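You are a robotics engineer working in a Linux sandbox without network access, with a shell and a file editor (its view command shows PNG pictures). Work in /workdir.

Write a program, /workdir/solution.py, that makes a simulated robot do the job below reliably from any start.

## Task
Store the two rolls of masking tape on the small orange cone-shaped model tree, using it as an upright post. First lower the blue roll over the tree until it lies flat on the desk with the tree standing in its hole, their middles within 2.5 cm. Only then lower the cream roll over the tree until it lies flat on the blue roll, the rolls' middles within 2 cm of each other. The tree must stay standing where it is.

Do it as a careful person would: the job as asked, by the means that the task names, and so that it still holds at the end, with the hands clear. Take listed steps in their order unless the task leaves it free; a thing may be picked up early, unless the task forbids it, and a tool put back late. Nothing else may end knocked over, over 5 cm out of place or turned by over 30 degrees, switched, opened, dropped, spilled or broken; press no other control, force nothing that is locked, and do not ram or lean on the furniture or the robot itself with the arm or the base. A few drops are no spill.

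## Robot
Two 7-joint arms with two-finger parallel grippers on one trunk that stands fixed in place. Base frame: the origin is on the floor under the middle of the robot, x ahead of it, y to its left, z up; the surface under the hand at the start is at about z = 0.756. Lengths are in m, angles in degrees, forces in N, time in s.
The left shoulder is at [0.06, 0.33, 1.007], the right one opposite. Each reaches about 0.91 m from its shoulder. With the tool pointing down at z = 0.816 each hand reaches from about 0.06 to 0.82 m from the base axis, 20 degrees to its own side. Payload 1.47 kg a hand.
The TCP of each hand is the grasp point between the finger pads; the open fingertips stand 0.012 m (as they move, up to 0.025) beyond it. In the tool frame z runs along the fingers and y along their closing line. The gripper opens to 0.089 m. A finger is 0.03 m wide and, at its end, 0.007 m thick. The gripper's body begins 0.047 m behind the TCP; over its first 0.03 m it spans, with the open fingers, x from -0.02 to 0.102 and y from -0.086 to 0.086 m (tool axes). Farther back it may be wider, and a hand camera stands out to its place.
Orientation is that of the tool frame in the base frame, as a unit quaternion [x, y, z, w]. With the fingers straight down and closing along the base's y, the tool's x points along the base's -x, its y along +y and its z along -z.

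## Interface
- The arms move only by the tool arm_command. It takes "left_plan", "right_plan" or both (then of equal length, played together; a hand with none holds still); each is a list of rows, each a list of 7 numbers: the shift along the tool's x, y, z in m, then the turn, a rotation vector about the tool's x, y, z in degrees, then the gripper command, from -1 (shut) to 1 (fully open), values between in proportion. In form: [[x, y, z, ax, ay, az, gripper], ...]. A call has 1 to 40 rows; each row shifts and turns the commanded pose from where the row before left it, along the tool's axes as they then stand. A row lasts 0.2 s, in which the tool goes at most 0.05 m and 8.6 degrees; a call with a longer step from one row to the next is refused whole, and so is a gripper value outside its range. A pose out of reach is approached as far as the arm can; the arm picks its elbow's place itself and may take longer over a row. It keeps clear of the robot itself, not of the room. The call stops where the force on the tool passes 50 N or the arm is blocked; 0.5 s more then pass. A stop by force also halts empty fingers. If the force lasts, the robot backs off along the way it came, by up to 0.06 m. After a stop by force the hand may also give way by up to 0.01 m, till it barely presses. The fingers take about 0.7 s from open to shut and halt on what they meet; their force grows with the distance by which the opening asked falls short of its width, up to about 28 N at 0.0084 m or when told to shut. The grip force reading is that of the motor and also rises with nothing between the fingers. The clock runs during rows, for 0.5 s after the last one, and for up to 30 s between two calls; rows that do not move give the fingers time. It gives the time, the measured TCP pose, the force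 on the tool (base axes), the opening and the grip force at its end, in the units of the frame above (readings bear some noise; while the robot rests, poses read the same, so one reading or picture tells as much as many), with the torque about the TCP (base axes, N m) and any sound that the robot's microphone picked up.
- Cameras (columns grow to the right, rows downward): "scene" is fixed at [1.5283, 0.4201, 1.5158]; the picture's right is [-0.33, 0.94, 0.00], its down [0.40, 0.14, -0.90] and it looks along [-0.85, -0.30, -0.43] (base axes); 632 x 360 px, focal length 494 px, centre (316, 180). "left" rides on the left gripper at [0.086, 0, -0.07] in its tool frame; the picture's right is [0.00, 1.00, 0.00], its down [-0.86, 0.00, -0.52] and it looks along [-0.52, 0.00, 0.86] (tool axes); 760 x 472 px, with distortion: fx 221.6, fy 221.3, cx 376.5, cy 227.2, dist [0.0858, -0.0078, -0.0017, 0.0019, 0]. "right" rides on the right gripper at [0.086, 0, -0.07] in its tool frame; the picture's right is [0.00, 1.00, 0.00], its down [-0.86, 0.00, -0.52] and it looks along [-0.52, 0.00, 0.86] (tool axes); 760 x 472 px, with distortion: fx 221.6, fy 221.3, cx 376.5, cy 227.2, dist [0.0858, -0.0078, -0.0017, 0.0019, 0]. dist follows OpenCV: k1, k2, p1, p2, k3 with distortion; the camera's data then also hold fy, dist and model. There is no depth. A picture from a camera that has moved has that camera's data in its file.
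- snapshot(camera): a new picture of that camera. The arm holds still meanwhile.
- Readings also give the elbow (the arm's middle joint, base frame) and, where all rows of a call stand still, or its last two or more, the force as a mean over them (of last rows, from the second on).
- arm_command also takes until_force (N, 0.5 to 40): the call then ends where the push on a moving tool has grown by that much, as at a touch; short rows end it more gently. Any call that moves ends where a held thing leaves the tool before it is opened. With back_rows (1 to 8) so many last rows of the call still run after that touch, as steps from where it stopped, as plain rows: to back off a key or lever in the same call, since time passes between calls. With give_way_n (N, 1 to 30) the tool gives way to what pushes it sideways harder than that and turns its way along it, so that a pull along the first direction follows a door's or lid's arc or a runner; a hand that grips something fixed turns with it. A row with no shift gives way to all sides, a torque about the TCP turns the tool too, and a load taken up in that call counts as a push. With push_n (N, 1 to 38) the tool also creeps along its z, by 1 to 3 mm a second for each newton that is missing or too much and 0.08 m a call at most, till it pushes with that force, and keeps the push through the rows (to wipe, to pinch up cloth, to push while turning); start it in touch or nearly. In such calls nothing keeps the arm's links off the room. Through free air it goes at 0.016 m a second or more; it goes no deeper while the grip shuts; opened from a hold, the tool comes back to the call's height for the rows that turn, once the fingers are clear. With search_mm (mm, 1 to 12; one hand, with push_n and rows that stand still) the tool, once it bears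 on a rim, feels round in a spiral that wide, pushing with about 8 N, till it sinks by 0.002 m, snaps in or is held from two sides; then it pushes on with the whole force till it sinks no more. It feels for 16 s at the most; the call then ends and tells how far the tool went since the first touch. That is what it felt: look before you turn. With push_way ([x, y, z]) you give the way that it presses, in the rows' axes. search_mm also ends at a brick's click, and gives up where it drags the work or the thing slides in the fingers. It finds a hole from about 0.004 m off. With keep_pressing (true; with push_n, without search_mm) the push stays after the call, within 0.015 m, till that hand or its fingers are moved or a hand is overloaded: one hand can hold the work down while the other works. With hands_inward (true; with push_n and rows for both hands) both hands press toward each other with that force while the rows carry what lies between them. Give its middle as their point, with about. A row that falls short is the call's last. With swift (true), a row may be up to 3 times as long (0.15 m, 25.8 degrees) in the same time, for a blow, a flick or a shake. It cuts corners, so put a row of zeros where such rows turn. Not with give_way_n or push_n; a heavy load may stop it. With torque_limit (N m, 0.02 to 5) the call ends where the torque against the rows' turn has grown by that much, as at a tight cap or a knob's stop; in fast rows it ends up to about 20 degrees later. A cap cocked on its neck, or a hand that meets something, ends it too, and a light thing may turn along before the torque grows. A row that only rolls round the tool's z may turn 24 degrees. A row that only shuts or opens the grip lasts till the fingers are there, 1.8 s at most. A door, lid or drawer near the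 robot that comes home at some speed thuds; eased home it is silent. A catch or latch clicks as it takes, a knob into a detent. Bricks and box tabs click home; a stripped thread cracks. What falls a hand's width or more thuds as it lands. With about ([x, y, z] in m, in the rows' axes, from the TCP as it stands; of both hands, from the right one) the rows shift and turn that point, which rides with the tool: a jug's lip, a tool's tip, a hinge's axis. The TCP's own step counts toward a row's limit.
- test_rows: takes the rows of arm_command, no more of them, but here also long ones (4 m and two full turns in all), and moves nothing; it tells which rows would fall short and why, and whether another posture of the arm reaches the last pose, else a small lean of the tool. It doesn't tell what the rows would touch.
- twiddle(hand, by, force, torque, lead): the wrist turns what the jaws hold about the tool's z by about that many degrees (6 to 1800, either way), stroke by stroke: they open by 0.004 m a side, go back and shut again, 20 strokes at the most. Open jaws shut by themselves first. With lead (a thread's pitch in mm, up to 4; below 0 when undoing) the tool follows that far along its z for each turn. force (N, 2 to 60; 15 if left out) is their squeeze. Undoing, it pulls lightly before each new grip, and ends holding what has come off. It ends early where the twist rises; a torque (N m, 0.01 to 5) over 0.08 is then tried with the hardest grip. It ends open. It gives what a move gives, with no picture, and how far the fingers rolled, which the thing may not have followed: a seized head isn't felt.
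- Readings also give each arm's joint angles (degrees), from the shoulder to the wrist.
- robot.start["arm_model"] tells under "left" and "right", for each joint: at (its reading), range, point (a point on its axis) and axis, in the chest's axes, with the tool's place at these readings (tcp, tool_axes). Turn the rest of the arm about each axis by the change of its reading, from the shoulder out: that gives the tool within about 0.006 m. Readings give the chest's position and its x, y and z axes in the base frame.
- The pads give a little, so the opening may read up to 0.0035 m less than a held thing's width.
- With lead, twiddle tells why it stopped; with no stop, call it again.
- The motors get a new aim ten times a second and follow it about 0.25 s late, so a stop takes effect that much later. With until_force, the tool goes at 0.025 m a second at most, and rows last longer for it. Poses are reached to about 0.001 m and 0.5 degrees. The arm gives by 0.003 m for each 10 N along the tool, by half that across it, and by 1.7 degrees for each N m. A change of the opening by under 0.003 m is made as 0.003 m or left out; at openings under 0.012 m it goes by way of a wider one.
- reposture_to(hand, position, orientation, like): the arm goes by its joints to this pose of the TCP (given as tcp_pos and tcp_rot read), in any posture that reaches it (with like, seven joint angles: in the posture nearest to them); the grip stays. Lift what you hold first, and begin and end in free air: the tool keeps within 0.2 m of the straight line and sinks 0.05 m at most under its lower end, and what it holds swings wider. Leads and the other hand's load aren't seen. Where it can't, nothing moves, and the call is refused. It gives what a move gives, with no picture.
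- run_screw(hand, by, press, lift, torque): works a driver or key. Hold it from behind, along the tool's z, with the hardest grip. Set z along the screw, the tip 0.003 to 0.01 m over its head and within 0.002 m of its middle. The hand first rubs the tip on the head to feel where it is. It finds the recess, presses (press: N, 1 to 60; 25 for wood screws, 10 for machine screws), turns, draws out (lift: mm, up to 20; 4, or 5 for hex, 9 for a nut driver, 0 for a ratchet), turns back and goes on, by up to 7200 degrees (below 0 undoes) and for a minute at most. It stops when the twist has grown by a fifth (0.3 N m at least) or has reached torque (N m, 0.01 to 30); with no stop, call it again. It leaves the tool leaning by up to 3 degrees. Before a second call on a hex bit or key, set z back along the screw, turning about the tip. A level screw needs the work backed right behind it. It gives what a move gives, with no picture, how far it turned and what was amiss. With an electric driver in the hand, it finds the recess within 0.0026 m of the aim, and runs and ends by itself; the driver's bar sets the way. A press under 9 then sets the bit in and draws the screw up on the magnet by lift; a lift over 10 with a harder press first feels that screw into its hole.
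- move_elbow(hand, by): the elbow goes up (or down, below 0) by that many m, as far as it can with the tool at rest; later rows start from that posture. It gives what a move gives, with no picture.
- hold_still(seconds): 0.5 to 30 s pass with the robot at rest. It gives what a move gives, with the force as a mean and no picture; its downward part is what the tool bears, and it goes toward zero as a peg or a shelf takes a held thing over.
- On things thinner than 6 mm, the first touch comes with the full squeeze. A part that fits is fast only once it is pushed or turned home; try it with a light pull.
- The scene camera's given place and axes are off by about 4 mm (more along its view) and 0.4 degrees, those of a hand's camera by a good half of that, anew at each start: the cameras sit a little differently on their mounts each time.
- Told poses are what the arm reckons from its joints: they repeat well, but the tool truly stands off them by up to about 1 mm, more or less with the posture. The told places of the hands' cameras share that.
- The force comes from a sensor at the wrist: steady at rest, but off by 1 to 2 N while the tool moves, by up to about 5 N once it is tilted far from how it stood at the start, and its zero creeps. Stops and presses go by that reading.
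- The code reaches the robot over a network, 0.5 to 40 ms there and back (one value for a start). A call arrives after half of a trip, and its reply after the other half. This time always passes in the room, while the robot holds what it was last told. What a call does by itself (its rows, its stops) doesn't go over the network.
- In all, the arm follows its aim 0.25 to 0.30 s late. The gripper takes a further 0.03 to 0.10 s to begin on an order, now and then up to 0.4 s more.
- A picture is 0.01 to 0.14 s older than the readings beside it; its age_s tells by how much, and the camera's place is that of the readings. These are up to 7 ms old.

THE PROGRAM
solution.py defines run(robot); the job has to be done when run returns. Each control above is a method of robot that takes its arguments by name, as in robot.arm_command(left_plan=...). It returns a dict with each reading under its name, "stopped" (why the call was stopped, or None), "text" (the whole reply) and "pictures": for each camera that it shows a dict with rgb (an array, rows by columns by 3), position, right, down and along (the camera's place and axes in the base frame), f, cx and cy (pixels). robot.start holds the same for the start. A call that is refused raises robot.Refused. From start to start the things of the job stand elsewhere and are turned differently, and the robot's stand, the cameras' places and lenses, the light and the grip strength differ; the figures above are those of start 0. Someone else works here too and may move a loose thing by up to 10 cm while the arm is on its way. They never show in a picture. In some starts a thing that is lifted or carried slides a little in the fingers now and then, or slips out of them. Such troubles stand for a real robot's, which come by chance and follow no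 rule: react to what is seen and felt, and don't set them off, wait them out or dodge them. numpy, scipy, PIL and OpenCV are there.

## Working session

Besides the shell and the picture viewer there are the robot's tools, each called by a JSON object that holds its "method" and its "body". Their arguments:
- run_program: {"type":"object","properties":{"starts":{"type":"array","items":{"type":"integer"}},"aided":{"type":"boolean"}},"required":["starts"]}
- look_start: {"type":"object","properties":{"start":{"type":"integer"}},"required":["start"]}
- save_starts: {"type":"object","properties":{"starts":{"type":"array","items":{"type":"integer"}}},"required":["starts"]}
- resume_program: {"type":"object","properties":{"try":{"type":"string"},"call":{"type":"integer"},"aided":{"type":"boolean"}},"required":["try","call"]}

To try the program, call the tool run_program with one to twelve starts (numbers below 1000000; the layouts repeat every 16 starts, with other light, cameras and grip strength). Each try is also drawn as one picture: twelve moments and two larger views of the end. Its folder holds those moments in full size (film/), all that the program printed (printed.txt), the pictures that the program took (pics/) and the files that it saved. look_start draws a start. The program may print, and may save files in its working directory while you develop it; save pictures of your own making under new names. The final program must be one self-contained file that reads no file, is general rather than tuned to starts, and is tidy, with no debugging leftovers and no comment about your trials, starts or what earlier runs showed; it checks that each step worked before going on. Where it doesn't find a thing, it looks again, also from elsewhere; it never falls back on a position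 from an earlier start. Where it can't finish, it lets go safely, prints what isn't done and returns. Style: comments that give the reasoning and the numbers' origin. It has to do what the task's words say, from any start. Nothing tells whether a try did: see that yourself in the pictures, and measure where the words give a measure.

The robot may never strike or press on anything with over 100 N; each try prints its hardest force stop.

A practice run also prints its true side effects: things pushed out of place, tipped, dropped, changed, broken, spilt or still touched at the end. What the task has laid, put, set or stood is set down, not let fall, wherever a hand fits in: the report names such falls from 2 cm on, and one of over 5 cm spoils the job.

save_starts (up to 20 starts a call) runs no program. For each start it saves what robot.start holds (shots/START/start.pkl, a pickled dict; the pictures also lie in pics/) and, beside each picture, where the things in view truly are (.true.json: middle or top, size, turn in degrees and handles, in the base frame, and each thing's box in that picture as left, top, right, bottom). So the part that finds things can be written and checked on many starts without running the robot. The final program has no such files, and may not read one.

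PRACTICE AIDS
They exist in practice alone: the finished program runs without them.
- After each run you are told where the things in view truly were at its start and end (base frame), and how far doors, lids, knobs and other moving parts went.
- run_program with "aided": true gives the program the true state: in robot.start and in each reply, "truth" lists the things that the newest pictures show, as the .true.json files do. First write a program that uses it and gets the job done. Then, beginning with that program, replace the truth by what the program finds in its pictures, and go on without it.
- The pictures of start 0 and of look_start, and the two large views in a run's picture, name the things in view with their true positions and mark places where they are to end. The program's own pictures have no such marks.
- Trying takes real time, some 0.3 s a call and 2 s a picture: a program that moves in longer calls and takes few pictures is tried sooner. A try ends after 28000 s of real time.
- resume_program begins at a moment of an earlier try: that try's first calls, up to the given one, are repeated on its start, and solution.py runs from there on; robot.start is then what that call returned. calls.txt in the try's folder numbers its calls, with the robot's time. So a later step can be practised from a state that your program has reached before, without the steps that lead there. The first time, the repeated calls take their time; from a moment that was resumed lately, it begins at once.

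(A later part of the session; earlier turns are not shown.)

View /tmp/m_scene_0.png

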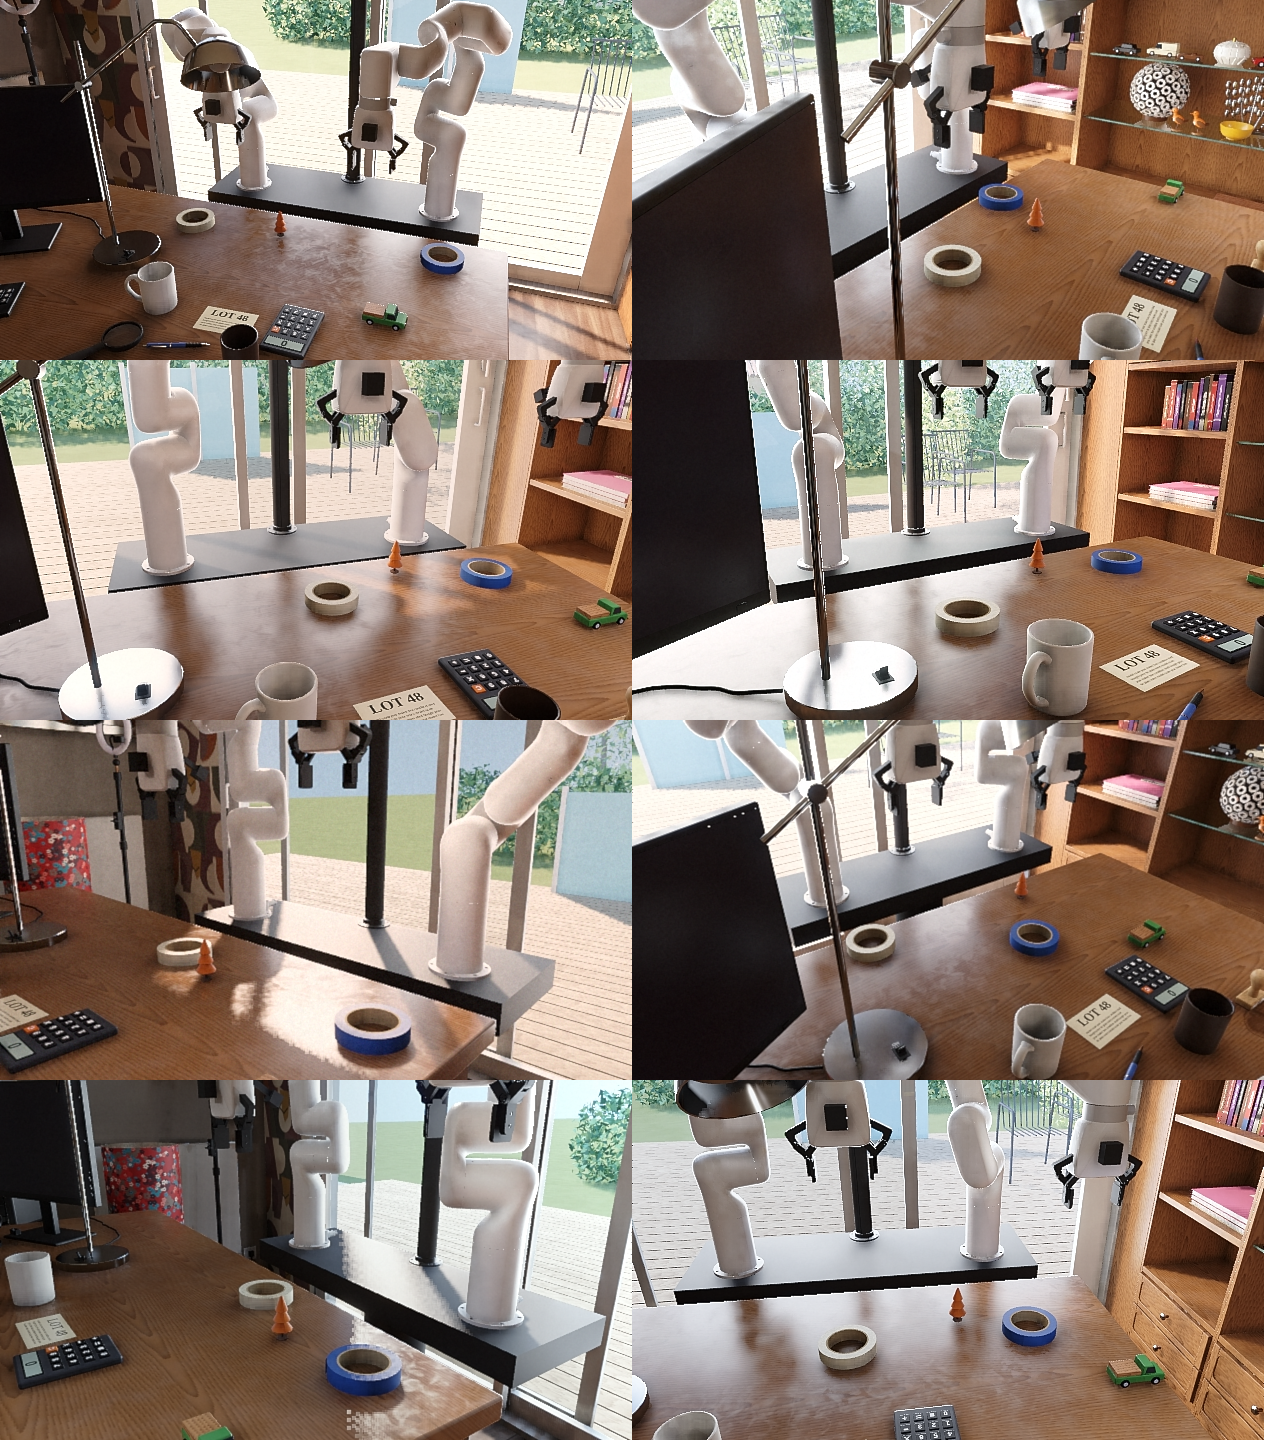

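View /tmp/m_scene_1.png

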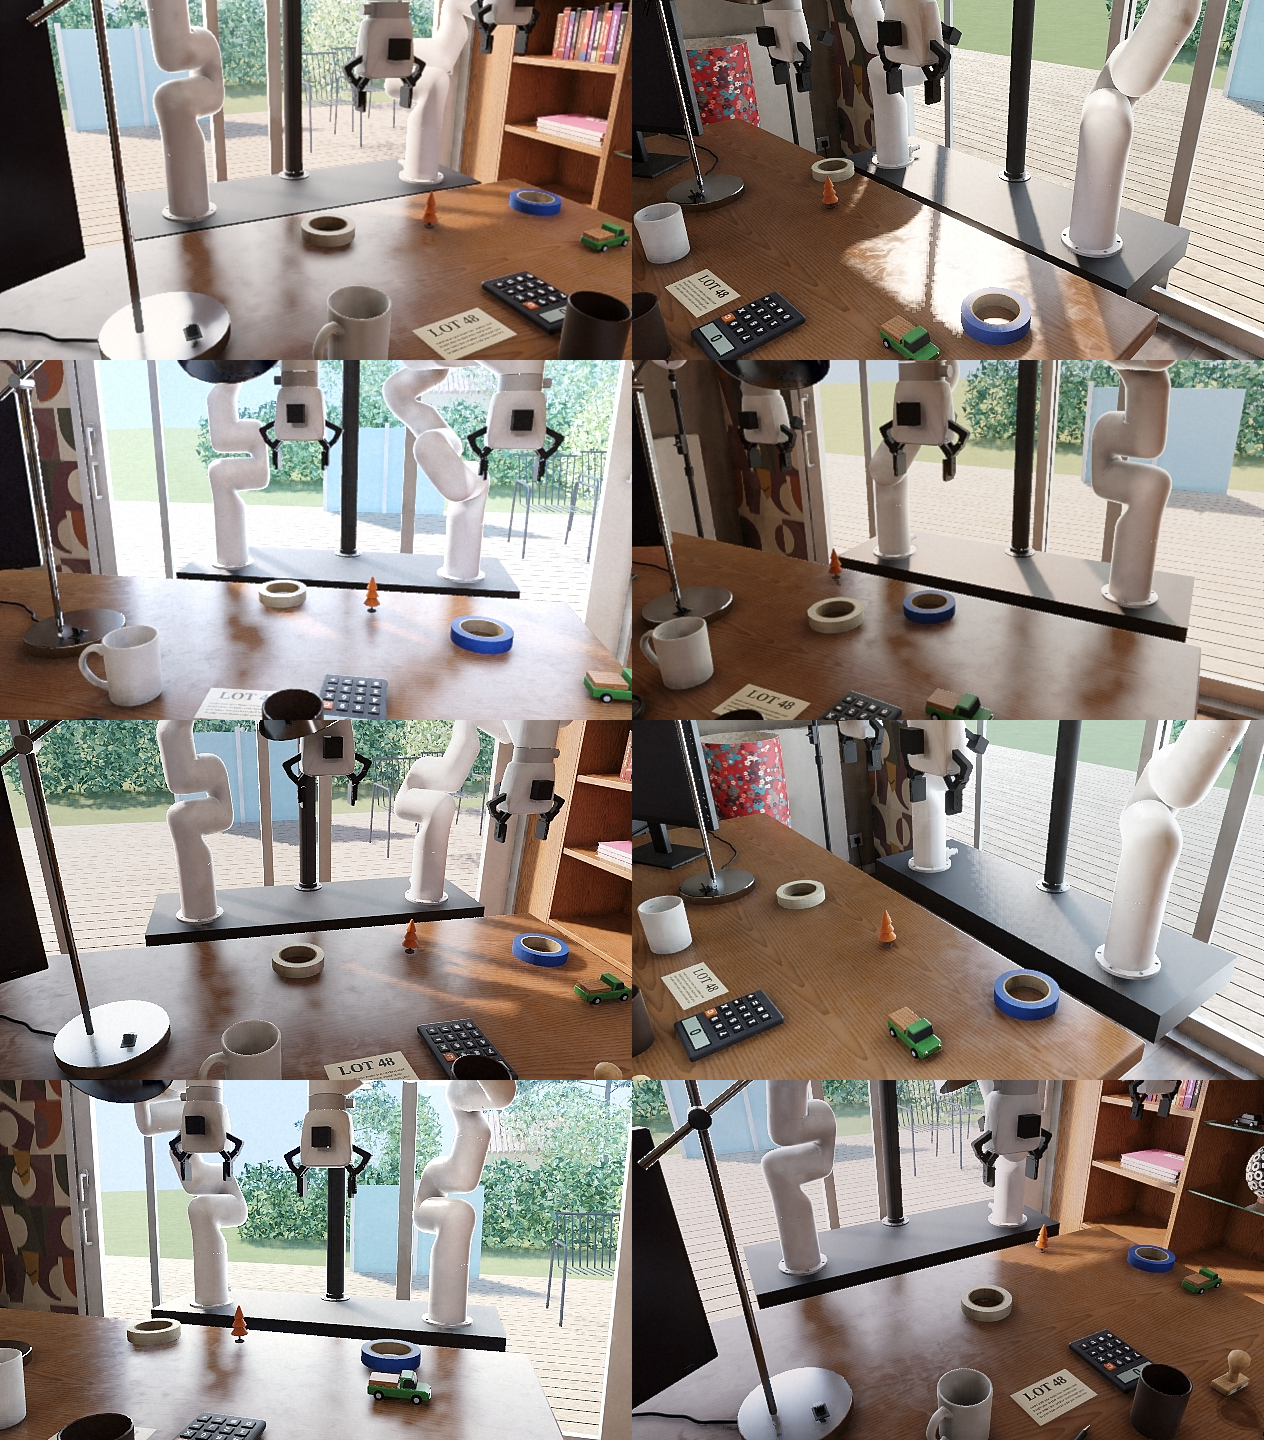

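View /tmp/m_left_0.png

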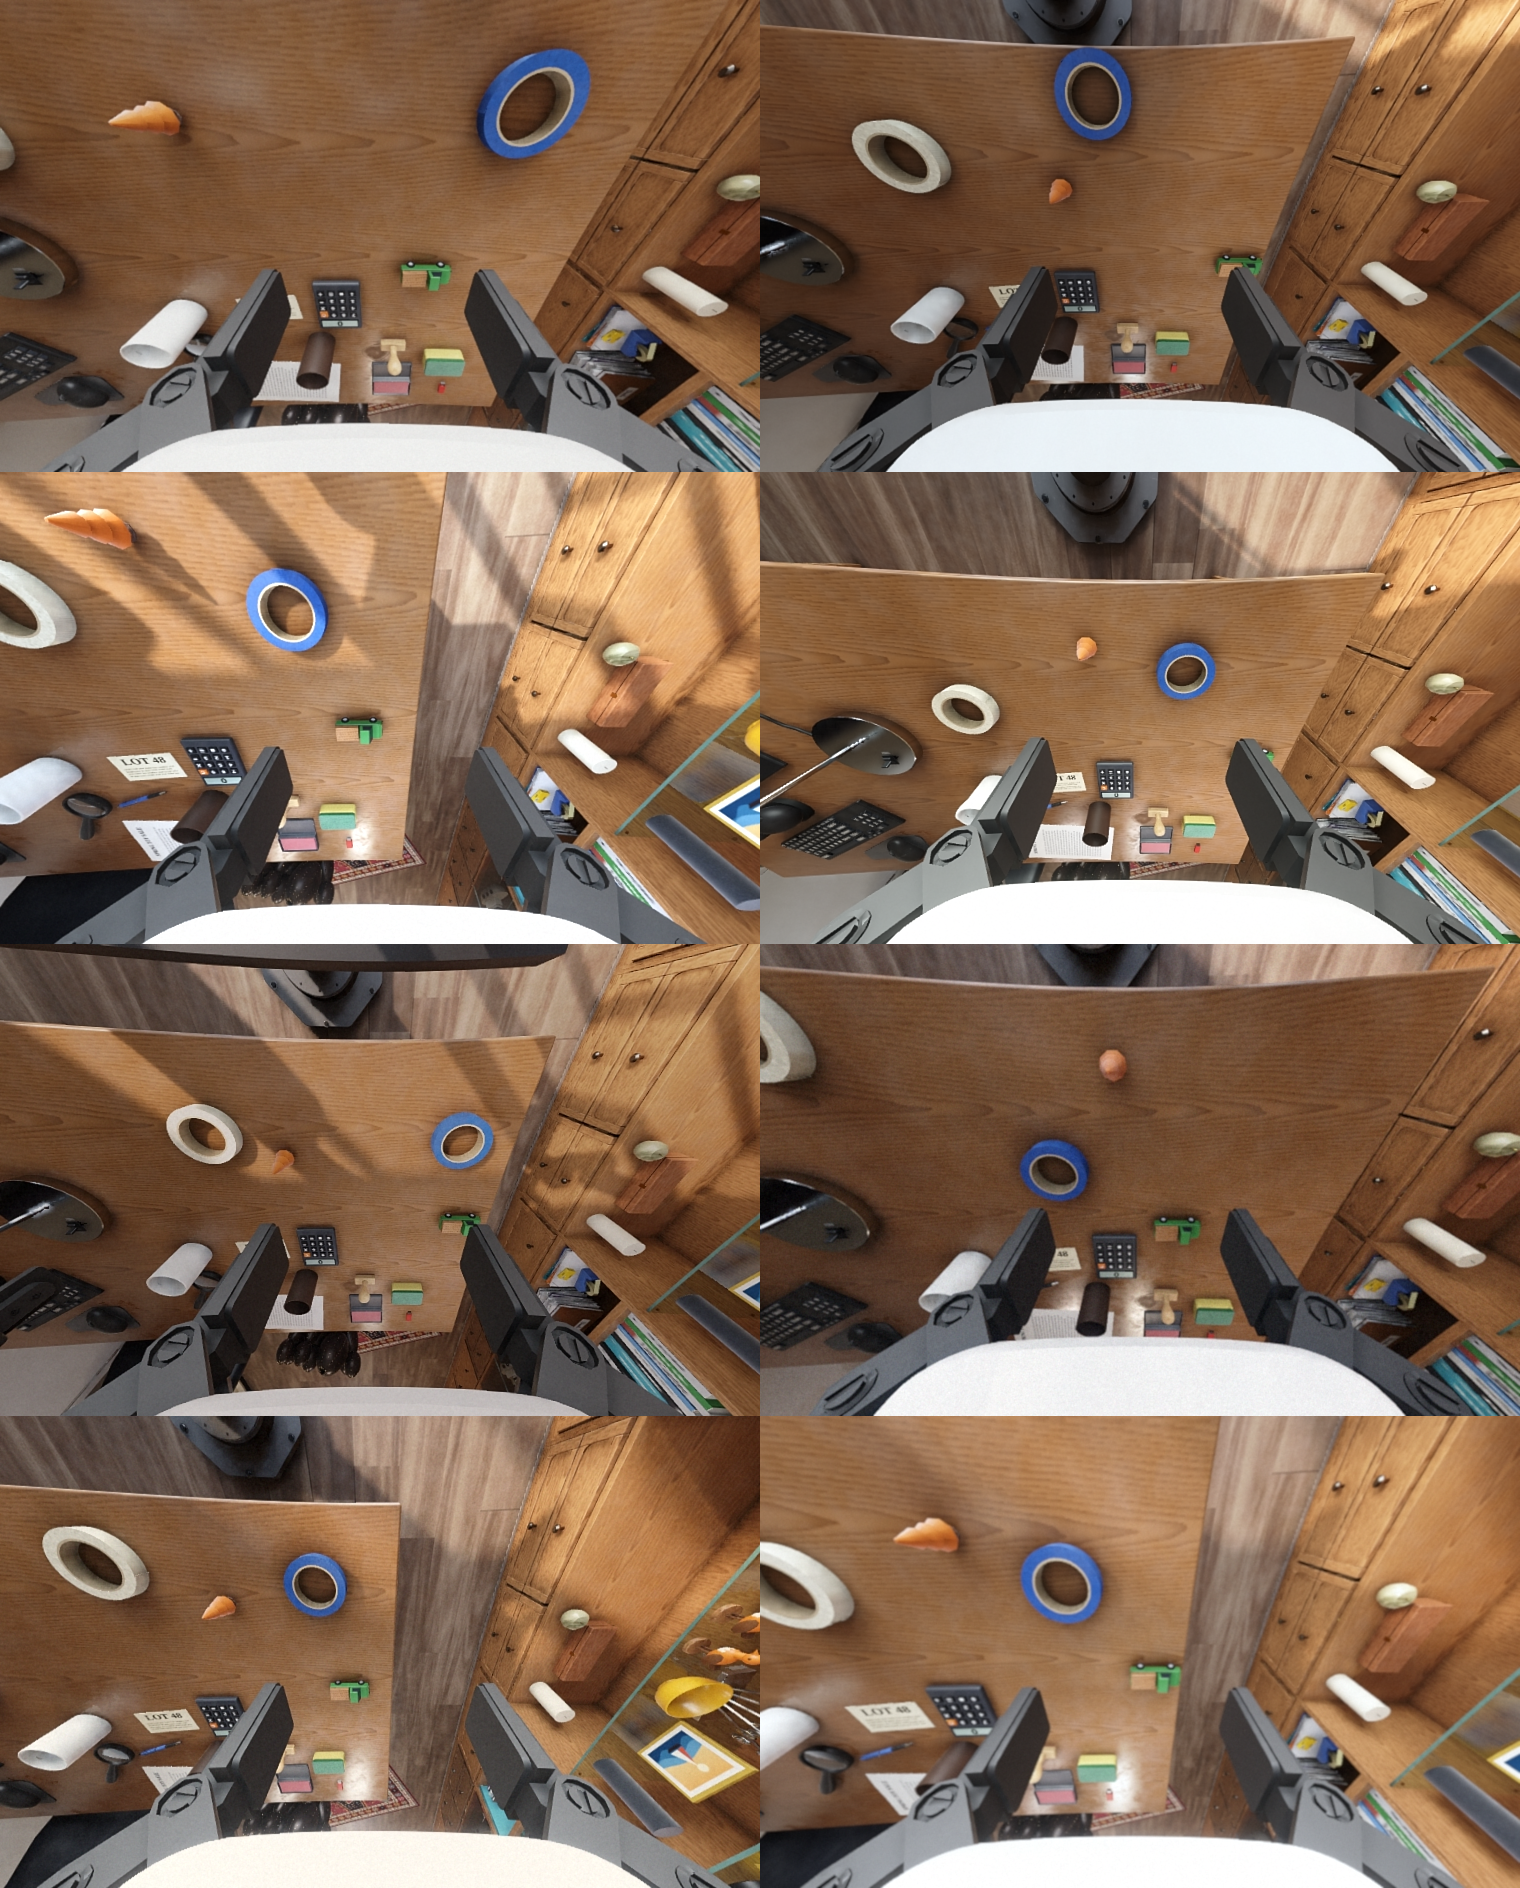

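View /tmp/m_right_1.png

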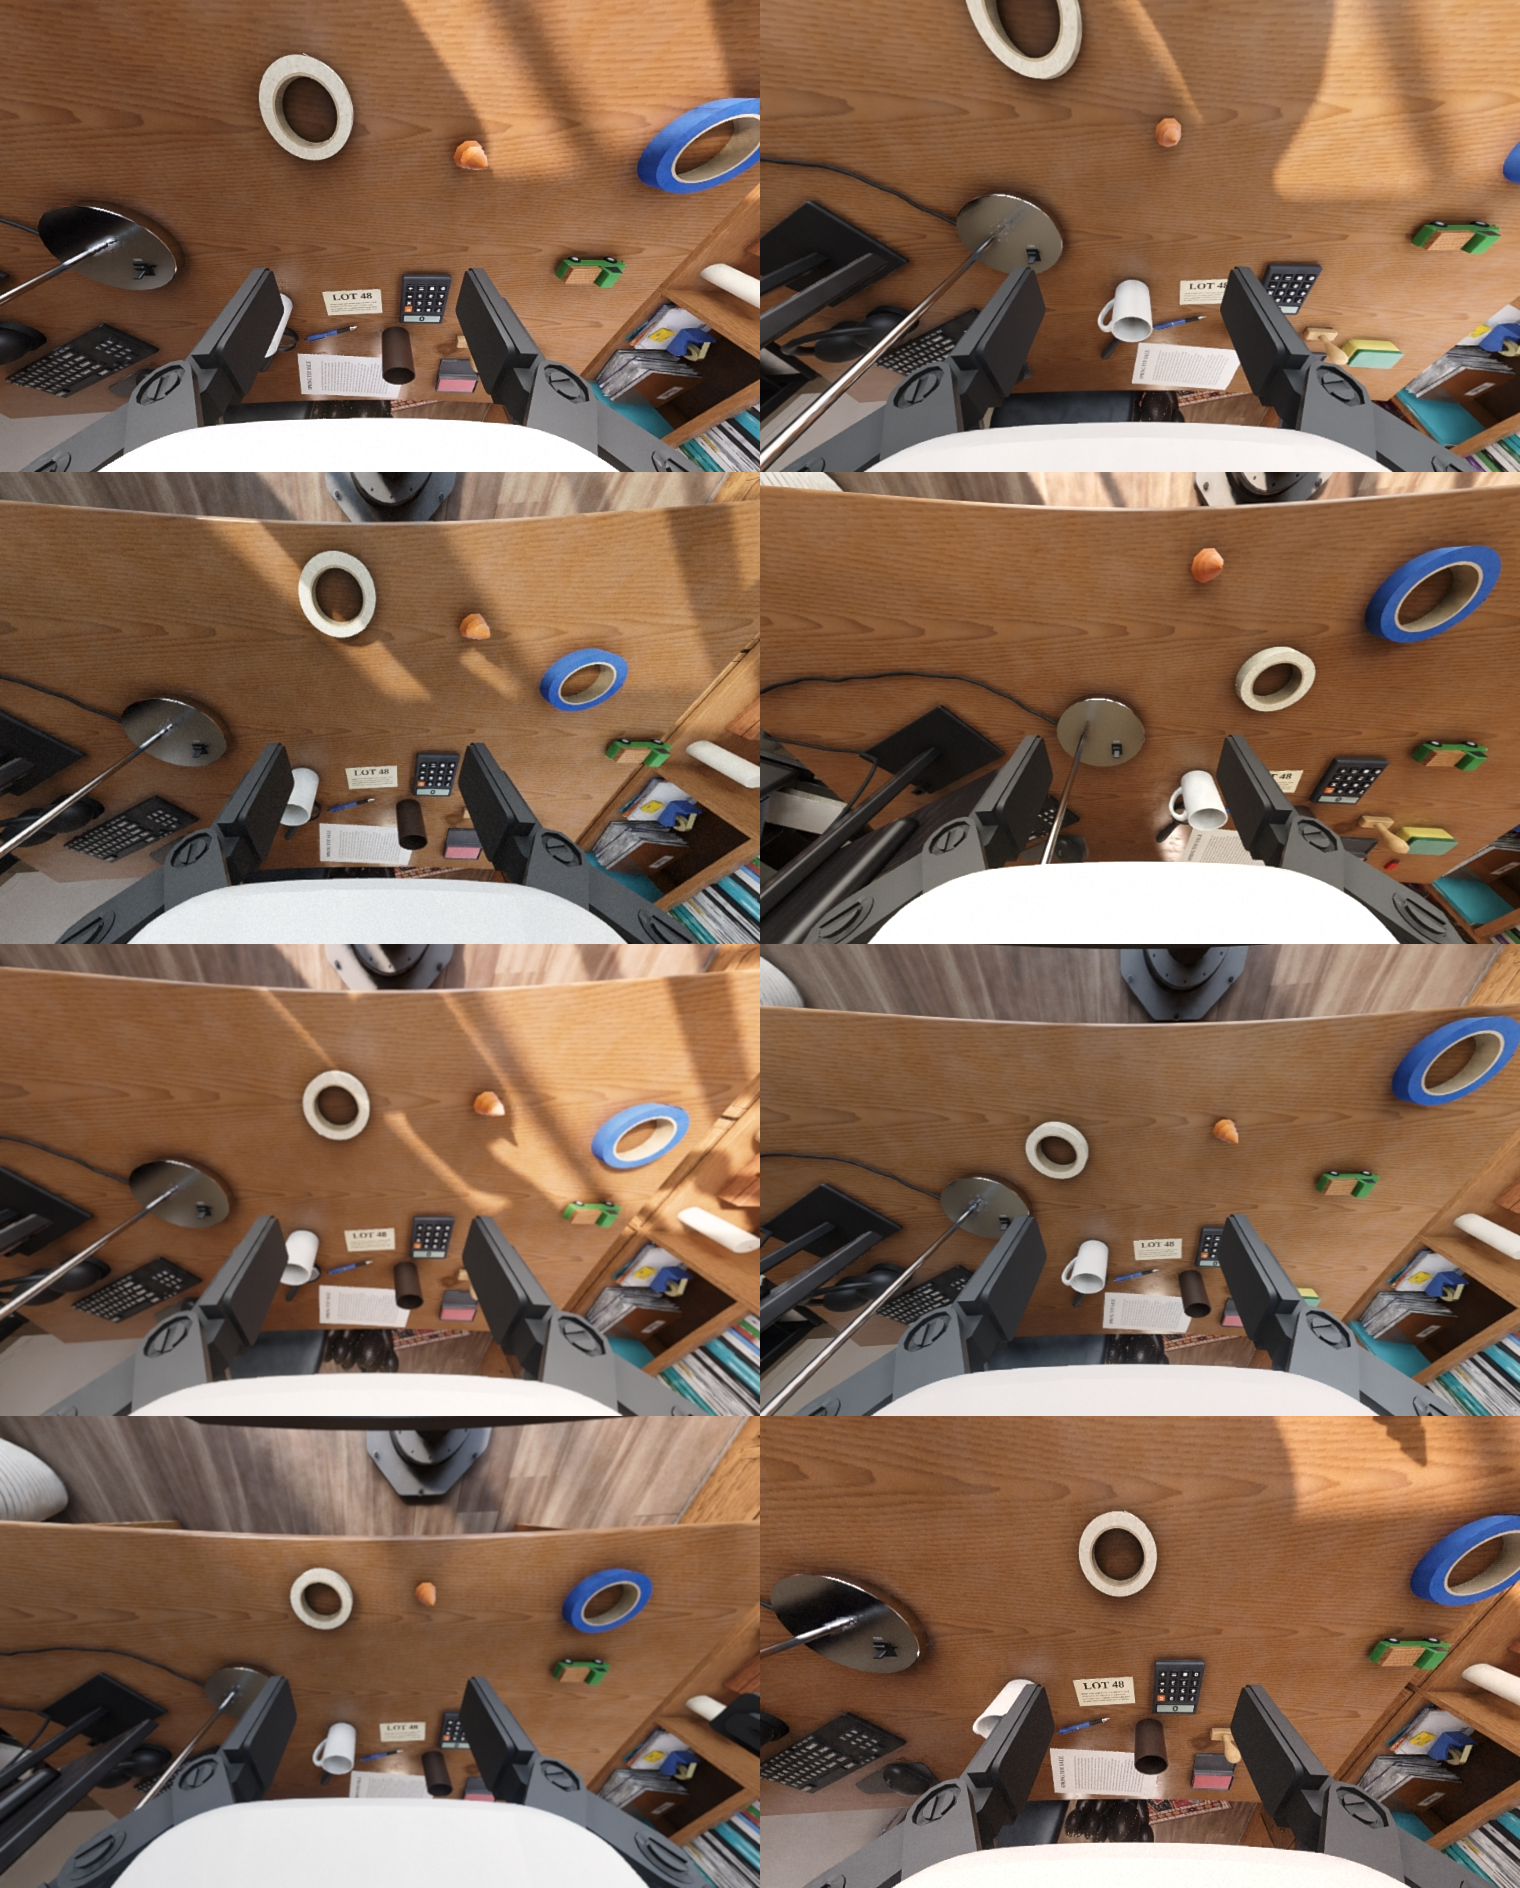

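```bash
mkdir -p /workdir/dev && cd /workdir && cat > solution.py <<'EOF'
import numpy as np, pickle, json
from scipy.spatial.transform import Rotation as Rot
DOWN = Rot.from_quat([0,1,0,0])
def run(robot):
    S = {'r': robot.start, 'g': {'left':1.0,'right':1.0}, 'n':0}
    th = robot.start['truth']
    print(type(th), str(th)[:300])
    things = th['things'] if isinstance(th,dict) and 'things' in th else th
    if isinstance(things,dict): things=[t for v in things.values() for t in (v['things'] if isinstance(v,dict) else v)]
    rolls = sorted({tuple(t['centre']) for t in things if t['name']=='masking tape'}, key=lambda c:c[1])
    tree = np.array([t['centre'] for t in things if t['name']=='model tree'][0])
    cream, blue = np.array(rolls[0]), np.array(rolls[1])
    def pose(h): return np.array(S['r'][h+'_tcp_pos']), Rot.from_quat(S['r'][h+'_tcp_rot'])
    def move(h,p,R=None,g=None,step=0.03,**kw):
        p0,R0 = pose(h); R = R0 if R is None else R
        if g is not None: S['g'][h]=g
        d=np.array(p)-p0; rv=(R0.inv()*R).as_rotvec()
        n=max(1,int(np.ceil(max(np.linalg.norm(d)/step,np.degrees(np.linalg.norm(rv))/7))))
        rows=[]
        for i in range(n):
            Ri=R0*Rot.from_rotvec(rv*i/n)
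            rows.append([*Ri.inv().apply(d/n),*np.degrees(rv/n),S['g'][h]])
        r=robot.arm_command(**{h+'_plan':[[float(x) for x in q] for q in rows]},**kw)
        S['r']=r
        print('move',h,np.round(p,4),'->',r[h+'_tcp_pos'],r[h+'_tcp_rot'],r['stopped'],r[h+'_contact_force'],r[h+'_torque'],r[h+'_opening'],r[h+'_grip_force'],list(r.get('pictures',{})))
        return r
    def snap(c):
        r=robot.snapshot(camera=c)
        print('snap',list(r.keys()))
        pickle.dump(dict(r),open(f'snap{S["n"]}_{c}.pkl','wb')); S['n']+=1
        return r
    z0=0.756
    r=move('left',[blue[0],blue[1]+0.047,z0+0.12],DOWN,g=0.0)
    print(r['text'])
    snap('left')
    move('left',[blue[0],blue[1]+0.047,z0+0.038],DOWN)
    snap('left')
    move('left',[blue[0],blue[1]+0.047,z0+0.038],DOWN,g=-1)
    snap('left')
    r=move('left',[blue[0],blue[1]+0.047,z0+0.14],DOWN)
    print(robot.hold_still(seconds=0.5)['text'])
    snap('left')
    # side view of the tree with the right hand
    move('right',[tree[0],tree[1]-0.16,z0+0.14],DOWN*Rot.from_euler('z',-90,degrees=True))
    snap('right')
    move('right',[tree[0]-0.0,tree[1]-0.13,z0+0.06],DOWN*Rot.from_euler('z',-90,degrees=True))
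    snap('right')
    move('left',[tree[0],tree[1]+0.055,z0+0.14],DOWN)
    snap('left'); snap('right'); snap('scene')
    move('left',[tree[0],tree[1]+0.055,z0+0.08],DOWN)
    snap('left'); snap('right')
    r=move('left',[tree[0],tree[1]+0.055,z0+0.03],DOWN,step=0.004,until_force=3)
    print(r['text'])
    snap('left'); snap('right'); snap('scene')
    p,_=pose('left')
    move('left',p,DOWN,g=-0.4)
    snap('left'); snap('right')
    move('left',p+[0,0,0.1],DOWN)
    snap('left'); snap('right')
EOF
```

```text
(no output)
```

{"method": "run_program", "body": {"starts": [7], "aided": true}}

```text
start 7: the program ran to its end; ended at 19 s after 30 calls; force stops 0; side effects: none; picture: runs/002_start7/film.png
truly, at the start (base frame, m): masking tape middle [0.474, 0.339, 0.768], turned 61.0 degrees; desk window side top [0.38, -0.01, 0.756], turned 90.0 degrees; masking tape middle [0.489, -0.033, 0.768], turned 123.0 degrees; model tree middle [0.412, 0.199, 0.796], turned 90.0 degrees; desk lamp arm middle [0.596, -0.134, 1.292], turned to 0.1 degrees (shut -15.0, open 35.0); model lorry middle [0.65, 0.484, 0.776], turned 90.0 degrees; calculator plus key middle [0.702, 0.062, 0.771], slid to -0.0 (shut 0.0, open 0.002); calculator equals key middle [0.702, 0.084, 0.771], slid to -0.0 (shut 0.0, open 0.002); calculator point key middle [0.702, 0.106, 0.771], slid to -0.0 (shut 0.0, open 0.002); calculator minus key middle [0.724, 0.062, 0.771], slid to -0.0 (shut 0.0, open 0.002); calculator zero key middle [0.702, 0.128, 0.771], slid to -0.0 (shut 0.0, open 0.002); calculator three key middle [0.724, 0.084, 0.771], slid to -0.0 (shut 0.0, open 0.002); calculator two key middle [0.724, 0.106, 0.771], slid to -0.0 (shut 0.0, open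 0.002); calculator times key middle [0.746, 0.062, 0.771], slid to -0.0 (shut 0.0, open 0.002); calculator one key middle [0.724, 0.128, 0.771], slid to -0.0 (shut 0.0, open 0.002)
truly, at the end (base frame, m): masking tape middle [0.446, 0.305, 0.768], turned 60.0 degrees; desk window side top [0.38, -0.01, 0.756], turned 90.0 degrees; masking tape middle [0.489, -0.033, 0.768], turned 123.0 degrees; model tree middle [0.412, 0.199, 0.796], turned 90.0 degrees; calculator plus key middle [0.702, 0.062, 0.771], slid to -0.0 (shut 0.0, open 0.002); calculator equals key middle [0.702, 0.084, 0.771], slid to -0.0 (shut 0.0, open 0.002); calculator point key middle [0.702, 0.106, 0.771], slid to -0.0 (shut 0.0, open 0.002); calculator zero key middle [0.702, 0.128, 0.771], slid to -0.0 (shut 0.0, open 0.002); calculator minus key middle [0.724, 0.062, 0.771], slid to -0.0 (shut 0.0, open 0.002); calculator three key middle [0.724, 0.084, 0.771], slid to -0.0 (shut 0.0, open 0.002); calculator two key middle [0.724, 0.106, 0.771], slid to -0.0 (shut 0.0, open 0.002); calculator one key middle [0.724, 0.128, 0.771], slid to -0.0 (shut 0.0, open 0.002); calculator times key middle [0.746, 0.062, 0.771], slid to -0.0 (shut 0.0, open 0.002); calculator six key middle [0.746, 0.084, 0.771], slid to -0.0 (shut 0.0, open 0.002); model lorry middle [0.65, 0.484, 0.776], turned 90.0 degrees; calculator five key middle [0.746, 0.106, 0.771], slid to -0.0 (shut 0.0, open 0.002)
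truly, parts that move: desk lamp arm turns from -15 (shut) to 35 (open) degrees: 0.1 at the start, 0.1 to 0.1 on the way, 0.1 at the end; calculator plus key slides from 0 (shut) to 2 (open) mm: -0 at the start, -0 to -0 on the way, -0 at the end; calculator equals key slides from 0 (shut) to 2 (open) mm: -0 at the start, -0 to -0 on the way, -0 at the end; calculator point key slides from 0 (shut) to 2 (open) mm: -0 at the start, -0 to -0 on the way, -0 at the end; calculator minus key slides from 0 (shut) to 2 (open) mm: -0 at the start, -0 to -0 on the way, -0 at the end; calculator zero key slides from 0 (shut) to 2 (open) mm: -0 at the start, -0 to -0 on the way, -0 at the end; calculator three key slides from 0 (shut) to 2 (open) mm: -0 at the start, -0 to -0 on the way, -0 at the end; calculator two key slides from 0 (shut) to 2 (open) mm: -0 at the start, -0 to -0 on the way, -0 at the end
0.0888 0.1 []
snap ['stopped', 'text', 'taken', 'truth', 'pictures']
move left [0.412 0.254 0.896] -> [0.4117, 0.2547, 0.895] [-0.001, 1.0, 0.0, 0.002] None [-0.1, 0.2, 0.1] [-0.03, -0.01, 0.0] 0.0 19.3 []
snap ['stopped', 'text', 'taken', 'truth', 'pictures']
snap ['stopped', 'text', 'taken', 'truth', 'pictures']
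snap ['stopped', 'text', 'taken', 'truth', 'pictures']
move left [0.412 0.254 0.836] -> [0.412, 0.253, 0.836] [0.0, 1.0, -0.001, 0.0] None [0.2, 0.0, -0.3] [-0.01, 0.03, 0.0] 0.0 19.2 []
snap ['stopped', 'text', 'taken', 'truth', 'pictures']
snap ['stopped', 'text', 'taken', 'truth', 'pictures']
move left [0.412 0.254 0.786] -> [0.4123, 0.255, 0.8051] [0.0, 1.0, 0.0, 0.002] stopped in row 10 (left hand): the force on the tool changed by as much as was asked; the commanded pose now lies on the row's line, as far along as the tool got [0.0, -0.2, -0.1] [0.02, 0.0, 0.0] 0.0 19.4 []
t: 16.4
left_tcp_pos: [0.4123, 0.255, 0.8051]
left_tcp_rot: [0.0, 1.0, 0.0, 0.002]
left_contact_force: [0.0, -0.2, -0.1]
left_torque: [0.02, 0.0, 0.0]
left_opening: 0.0
left_grip_force: 19.4
left_joint angles: [-65.0, -13.4, 79.8, 150.3, 24.0, 34.3, 174.4]
left_elbow: [0.0822, 0.2551, 1.294]
right_tcp_pos: [0.4128, 0.0459, 0.8792]
right_tcp_rot: [-0.698, 0.716, 0.0, 0.0]
right_contact_force: [-0.3, -0.1, 0.2]
right_torque: [0.01, -0.04, 0.01]
right_opening: 0.0888
right_grip_force: 0.1
right_joint angles: [-13.5, 95.6, 111.1, 107.5, -89.0, 111.8, -175.4]
right_elbow: [0.3571, -0.3512, 0.9971]
left joints allow a turn about the tool's z of: [360.0, -30.0]
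chest position: [0.0, -0.0, 1.0069]
chest axes: [[1.0, 0.0, 0.0], [0.0, 1.0, 0.0], [0.0, 0.0, 1.0]]
stopped in row 10 (left hand): the force on the tool changed by as much as was asked; the commanded pose now lies on the row's line, as far along as the tool got
snap ['stopped', 'text', 'taken', 'truth', 'pictures']
snap ['stopped', 'text', 'taken', 'truth', 'pictures']
snap ['stopped', 'text', 'taken', 'truth', 'pictures']
move left [0.4123 0.255  0.8051] -> [0.4128, 0.2548, 0.8058] [0.0, 1.0, 0.001, -0.002] None [0.2, -0.4, 2.5] [0.07, -0.03, 0.0] 0.0268 0.0 []
snap ['stopped', 'text', 'taken', 'truth', 'pictures']
snap ['stopped', 'text', 'taken', 'truth', 'pictures']
move left [0.4123 0.255  0.9051] -> [0.4117, 0.2553, 0.9043] [0.001, 1.0, 0.001, -0.001] None [-0.3, 0.2, -0.1] [-0.02, -0.05, 0.0] 0.0268 0.1 []
snap ['stopped', 'text', 'taken', 'truth', 'pictures']
snap ['stopped', 'text', 'taken', 'truth', 'pictures']
```

```bash
cd /workdir/runs/002_start7 && ls . pics && head -c 6000 printed.txt | cut -c1-400; cat calls.txt
```

```text
.:
calls.txt
film
film.png
pics
printed.txt
snap0_left.pkl
snap10_right.pkl
snap11_left.pkl
snap12_right.pkl
snap13_scene.pkl
snap14_left.pkl
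snap15_right.pkl
snap16_left.pkl
snap17_right.pkl
snap1_left.pkl
snap2_left.pkl
snap3_left.pkl
snap4_right.pkl
snap5_right.pkl
snap6_left.pkl
snap7_right.pkl
snap8_scene.pkl
snap9_left.pkl
solution.py

pics:
000_left.json
000_left.png
000_right.json
000_right.png
000_scene.json
000_scene.png
002_left.json
002_left.png
004_left.json
004_left.png
006_left.json
006_left.png
010_left.json
010_left.png
012_right.json
012_right.png
015_right.json
015_right.png
017_left.json
017_left.png
018_right.json
018_right.png
019_scene.json
019_scene.png
021_left.json
021_left.png
022_right.json
022_right.png
024_left.json
024_left.png
025_right.json
025_right.png
026_scene.json
026_scene.png
028_left.json
028_left.png
029_right.json
029_right.png
031_left.json
031_left.png
032_right.json
032_right.png
<class 'list'> [{'name': 'masking tape', 'centre': [0.474, 0.339, 0.768], 'size': [0.112, 0.112, 0.025], 'yaw': 61.0, 'tilt': 0, 'foot_top_z': [0.756, 0.781]}, {'name': 'desk window side', 'top': [0.38, -0.01, 0.756], 'size': [1.1, 0.25], 'yaw': 90.0}, {'name': 'masking tape', 'centre': [0.489, -0.033, 0.768], 'si
move left [0.474 0.386 0.876] -> [0.4735, 0.3857, 0.8755] [0.0, 1.0, 0.001, 0.0] None [-0.2, 0.0, -0.1] [0.01, -0.03, 0.0] 0.0439 0.0 []
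t: 1.9
left_tcp_pos: [0.4735, 0.3857, 0.8755]
left_tcp_rot: [0.0, 1.0, 0.001, 0.0]
left_contact_force: [-0.2, 0.0, -0.1]
left_torque: [0.01, -0.03, 0.0]
left_opening: 0.0439
left_grip_force: 0.0
left_joint angles: [-64.9, -4.7, 56.9, 136.1, 5.3, 46.6, 168.4]
left_elbow: [0.102, 0.3149, 1.301]
right_tcp_pos: [0.4627, -0.0121, 1.1092]
right_tcp_rot: [0.0, 1.0, 0.0, 0.0]
right_contact_force: [-0.3, 0.1, 0.6]
right_torque: [0.0, -0.04, 0.0]
right_opening: 0.0888
right_grip_force: 0.0
right_joint angles: [25.6, 8.1, 14.2, 84.0, -2.0, 88.1, -140.3]
right_elbow: [0.1371, -0.2789, 1.29]
left joints allow a turn about the tool's z of: [340.0, -40.0]
chest position: [0.0, -0.0, 1.0069]
chest axes: [[1.0, 0.0, 0.0], [0.0, 1.0, 0.0], [0.0, 0.0, 1.0]]
snap ['stopped', 'text', 'taken', 'truth', 'pictures']
move left [0.474 0.386 0.794] -> [0.474, 0.3863, 0.7941] [0.0, 1.0, 0.0, 0.0] None [0.0, -0.2, 0.1] [0.02, -0.01, -0.01] 0.0439 0.1 []
snap ['stopped', 'text', 'taken', 'truth', 'pictures']
move left [0.474 0.386 0.794] -> [0.4737, 0.3852, 0.7938] [0.0, 1.0, 0.001, 0.0] None [-0.1, 0.1, 0.0] [-0.01, -0.01, 0.0] 0.0 19.4 []
snap ['stopped', 'text', 'taken', 'truth', 'pictures']
move left [0.474 0.386 0.896] -> [0.4746, 0.3869, 0.8968] [0.001, 1.0, -0.001, 0.0] None [0.1, -0.3, 0.0] [0.04, 0.02, -0.01] 0.0 19.4 []
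t: 6.8
left_tcp_pos: [0.4747, 0.3866, 0.8961]
left_tcp_rot: [0.0, 1.0, -0.002, -0.002]
left_contact_force: [0.0, -0.2, 0.0]
left_mean force: [0.1, -0.1, -0.11]
left_torque: [0.03, 0.0, 0.0]
left_opening: 0.0
left_grip_force: 19.7
left_joint angles: [-24.4, -4.4, 16.3, 134.1, 1.9, 50.4, 170.7]
left_elbow: [0.0911, 0.3281, 1.3031]
right_tcp_pos: [0.4627, -0.0121, 1.1091]
right_tcp_rot: [0.0, 1.0, 0.0, 0.0]
right_contact_force: [0.0, 0.3, 0.1]
right_mean force: [-0.08, 0.15, -0.05]
right_torque: [-0.05, 0.01, -0.01]
right_opening: 0.0888
right_grip_force: 0.1
right_joint angles: [25.6, 8.1, 14.2, 84.0, -2.0, 88.1, -140.3]
right_elbow: [0.1371, -0.2789, 1.29]
chest position: [0.0, -0.0, 1.0069]
chest axes: [[1.0, 0.0, 0.0], [0.0, 1.0, 0.0], [0.0, 0.0, 1.0]]
snap ['stopped', 'text', 'taken', 'truth', 'pictures']
move right [0.412 0.039 0.896] -> [0.4133, 0.0377, 0.8998] [-0.696, 0.718, 0.0, 0.002] None [-0.1, 0.0, -0.2] [-0.02, -0.02, 0.0] 0.0888 0.1 []
snap ['stopped', 'text', 'taken', 'truth', 'pictures']
move right [0.412 0.069 0.816] -> [0.4125, 0.0461, 0.8783] [-0.698, 0.716, 0.0, -0.001] None [-0.4, -0.4, -0.2] [0.06, -0.05, 0.0] 0.0888 0.1 []
snap ['stopped', 'text', 'taken', 'truth', 'pictures']
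move left [0.412 0.254 0.896] -> [0.4117, 0.2547, 0.895] [-0.001, 1.0, 0.0, 0.002] None [-0.1, 0.2, 0.1] [-0.03, -0.01, 0.0] 0.0 19.3 []
snap ['stopped', 'text', 'taken', 'truth', 'pictures']
snap ['stopped', 'text', 'taken', 'truth', 'pictures']
snap ['stopped', 'text', 'taken', 'truth', 'pictures']
move left [0.412 0.254 0.836] -> [0.412, 0.253, 0.836] [0.0, 1.0, -0.001, 0.0] None [0.2, 0.0, -0.3] [-0.01, 0.03, 0.0] 0.0 19.2 []
snap ['stopped', 'text', 'taken', 'truth', 'pictures']
snap ['stopped', 'text', 'taken', 'truth', 'pictures']
move left [0.412 0.254 0.786] -> [0.4123, 0.255, 0.8051] [0.0, 1.0, 0.0, 0.002] stopped in row 10 (left hand): the force on the tool changed by as much as was asked; the commanded pose now lies on the row's line, as far along as the tool got [0.0, -0.2, -0.1] [0.02, 0.0, 0.0] 0.0 19.4 []
t: 16.4
left_tcp_pos: [0.4123, 0.255, 0.8051]
left_tcp_rot: [0.0, 1.0, 0.0, 0.002]
left_contact_force: [0.0, -0.2, -0.1]
left_torque: [0.02, 0.0, 0.0]
left_opening: 0.0
left_grip_force: 19.4
left_joint angles: [-65.0, -13.4, 79.8, 150.3, 24.0, 34.3, 174.4]
left_elbow: [0.0822, 0.2551, 1.294]
right_tcp_pos: [0.4128, 0.0459, 0.8792]
right_tcp_rot: [-0.698, 0.716, 0.0, 0.0]
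right_contact_force: [-0.3, -0.1, 0.2]
right_torque: [0.01, -0.04, 0.01]
right_opening: 0.0888
right_grip_force: 0.1
right_joint angles: [-13.5, 95.6, 111.1, 107.5, -89.0, 111.8, -175.4]
right_elbow: [0.3571, -0.3512, 0.9971]
left joints allow a turn about the tool's z of: [360.0, -30.0]
chest position: [0.0, -0.0, 1.0069]
chest axes: [[1.0, 0.0, 0.0], [0.0, 1.0, 0.0], [0.0, 0.0, 1.0]]
stopped in row 10 (left hand): the force on the tool changed by as much as was asked; the commanded pose now lies on the row's line, as far along as the tool got
snap ['stopped', 'text', 'taken', 'truth', 'pictures']
snap ['stopped', 'text', 'taken', 'truth', 'pictures']
snap ['stopped', 'text', 'taken', 'truth', 'pictures']
move left [0.4123 0.255  0.8051] -> [0.4128, 0.2548, 0.8058] [0.0, 1.0, 0.001, -0.002] None [0.2, -0.4, 2.5] [0.07, -0.03, 0.0] 0.0268 0.0 []
snap ['stopped', 'text', 'taken', 'truth', 'pictures']
snap ['stopped', 'text', 'taken', 'truth', 'pictures']
move left [0.4123 0.255  0.9051] -> [0.4117, 0.2553, 0.9043] [0.001, 1.0, 0.001, -0.001] None [-0.3, 0.2, -0.1] [-0.02, -0.05, 0.0] 0.0268 0.1 []
snap ['stopped', 'text', 'taken', 'truth', 'pictures']
snap ['stopped', 'text', 'taken', 'truth', 'pictures']
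1 1.9 s arm_command
2 1.9 s snapshot
3 3.2 s arm_command
4 3.2 s snapshot
5 4.4 s arm_command
6 4.4 s snapshot
7 5.7 s arm_command
8 6.8 s hold_still
9 6.8 s snapshot
10 10.2 s arm_command
11 10.3 s snapshot
12 11.1 s arm_command
13 11.1 s snapshot
14 12.8 s arm_command
15 12.8 s snapshot
16 12.9 s snapshot
17 12.9 s snapshot
18 13.8 s arm_command
19 13.8 s snapshot
20 13.9 s snapshot
21 16.4 s arm_command
22 16.4 s snapshot
23 16.5 s snapshot
24 16.5 s snapshot
25 17.8 s arm_command
26 17.8 s snapshot
27 17.8 s snapshot
28 19.3 s arm_command
29 19.3 s snapshot
30 19.4 s snapshot
```

View /workdir/runs/002_start7/film.png

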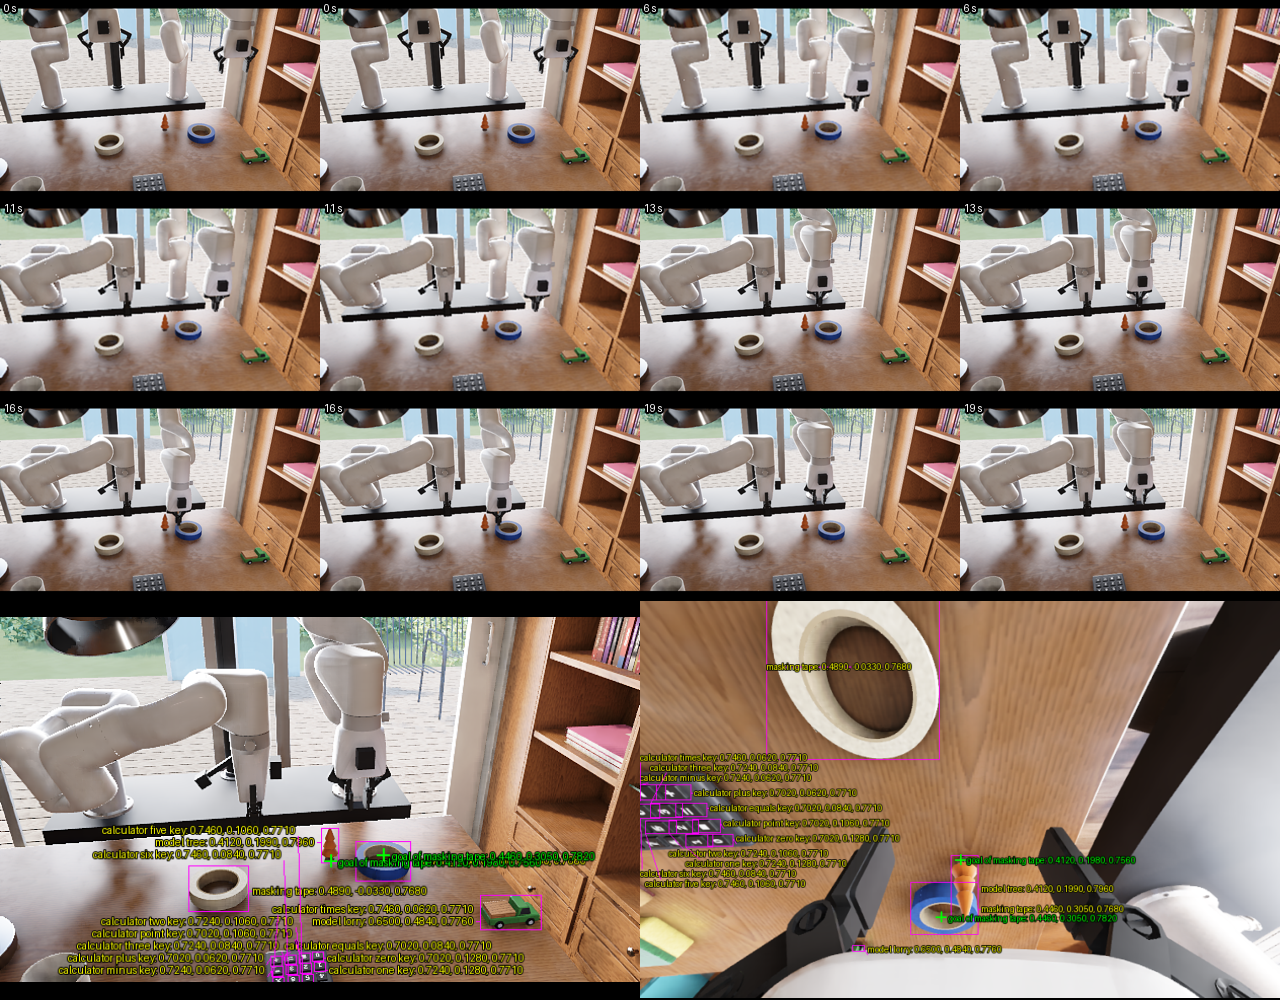

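```bash
cd /workdir/runs/002_start7 && python3 -c "
from PIL import Image
import numpy as np
n=['002_left','004_left','012_right','015_right','017_left','021_left','022_right','029_right']
ims=[np.array(Image.open(f'pics/{a}.png').convert('RGB')) for a in n]
Image.fromarray(np.vstack([np.hstack(ims[i:i+2]) for i in range(0,8,2)])).save('/tmp/a.png')
"
```

```text
(no output)
```

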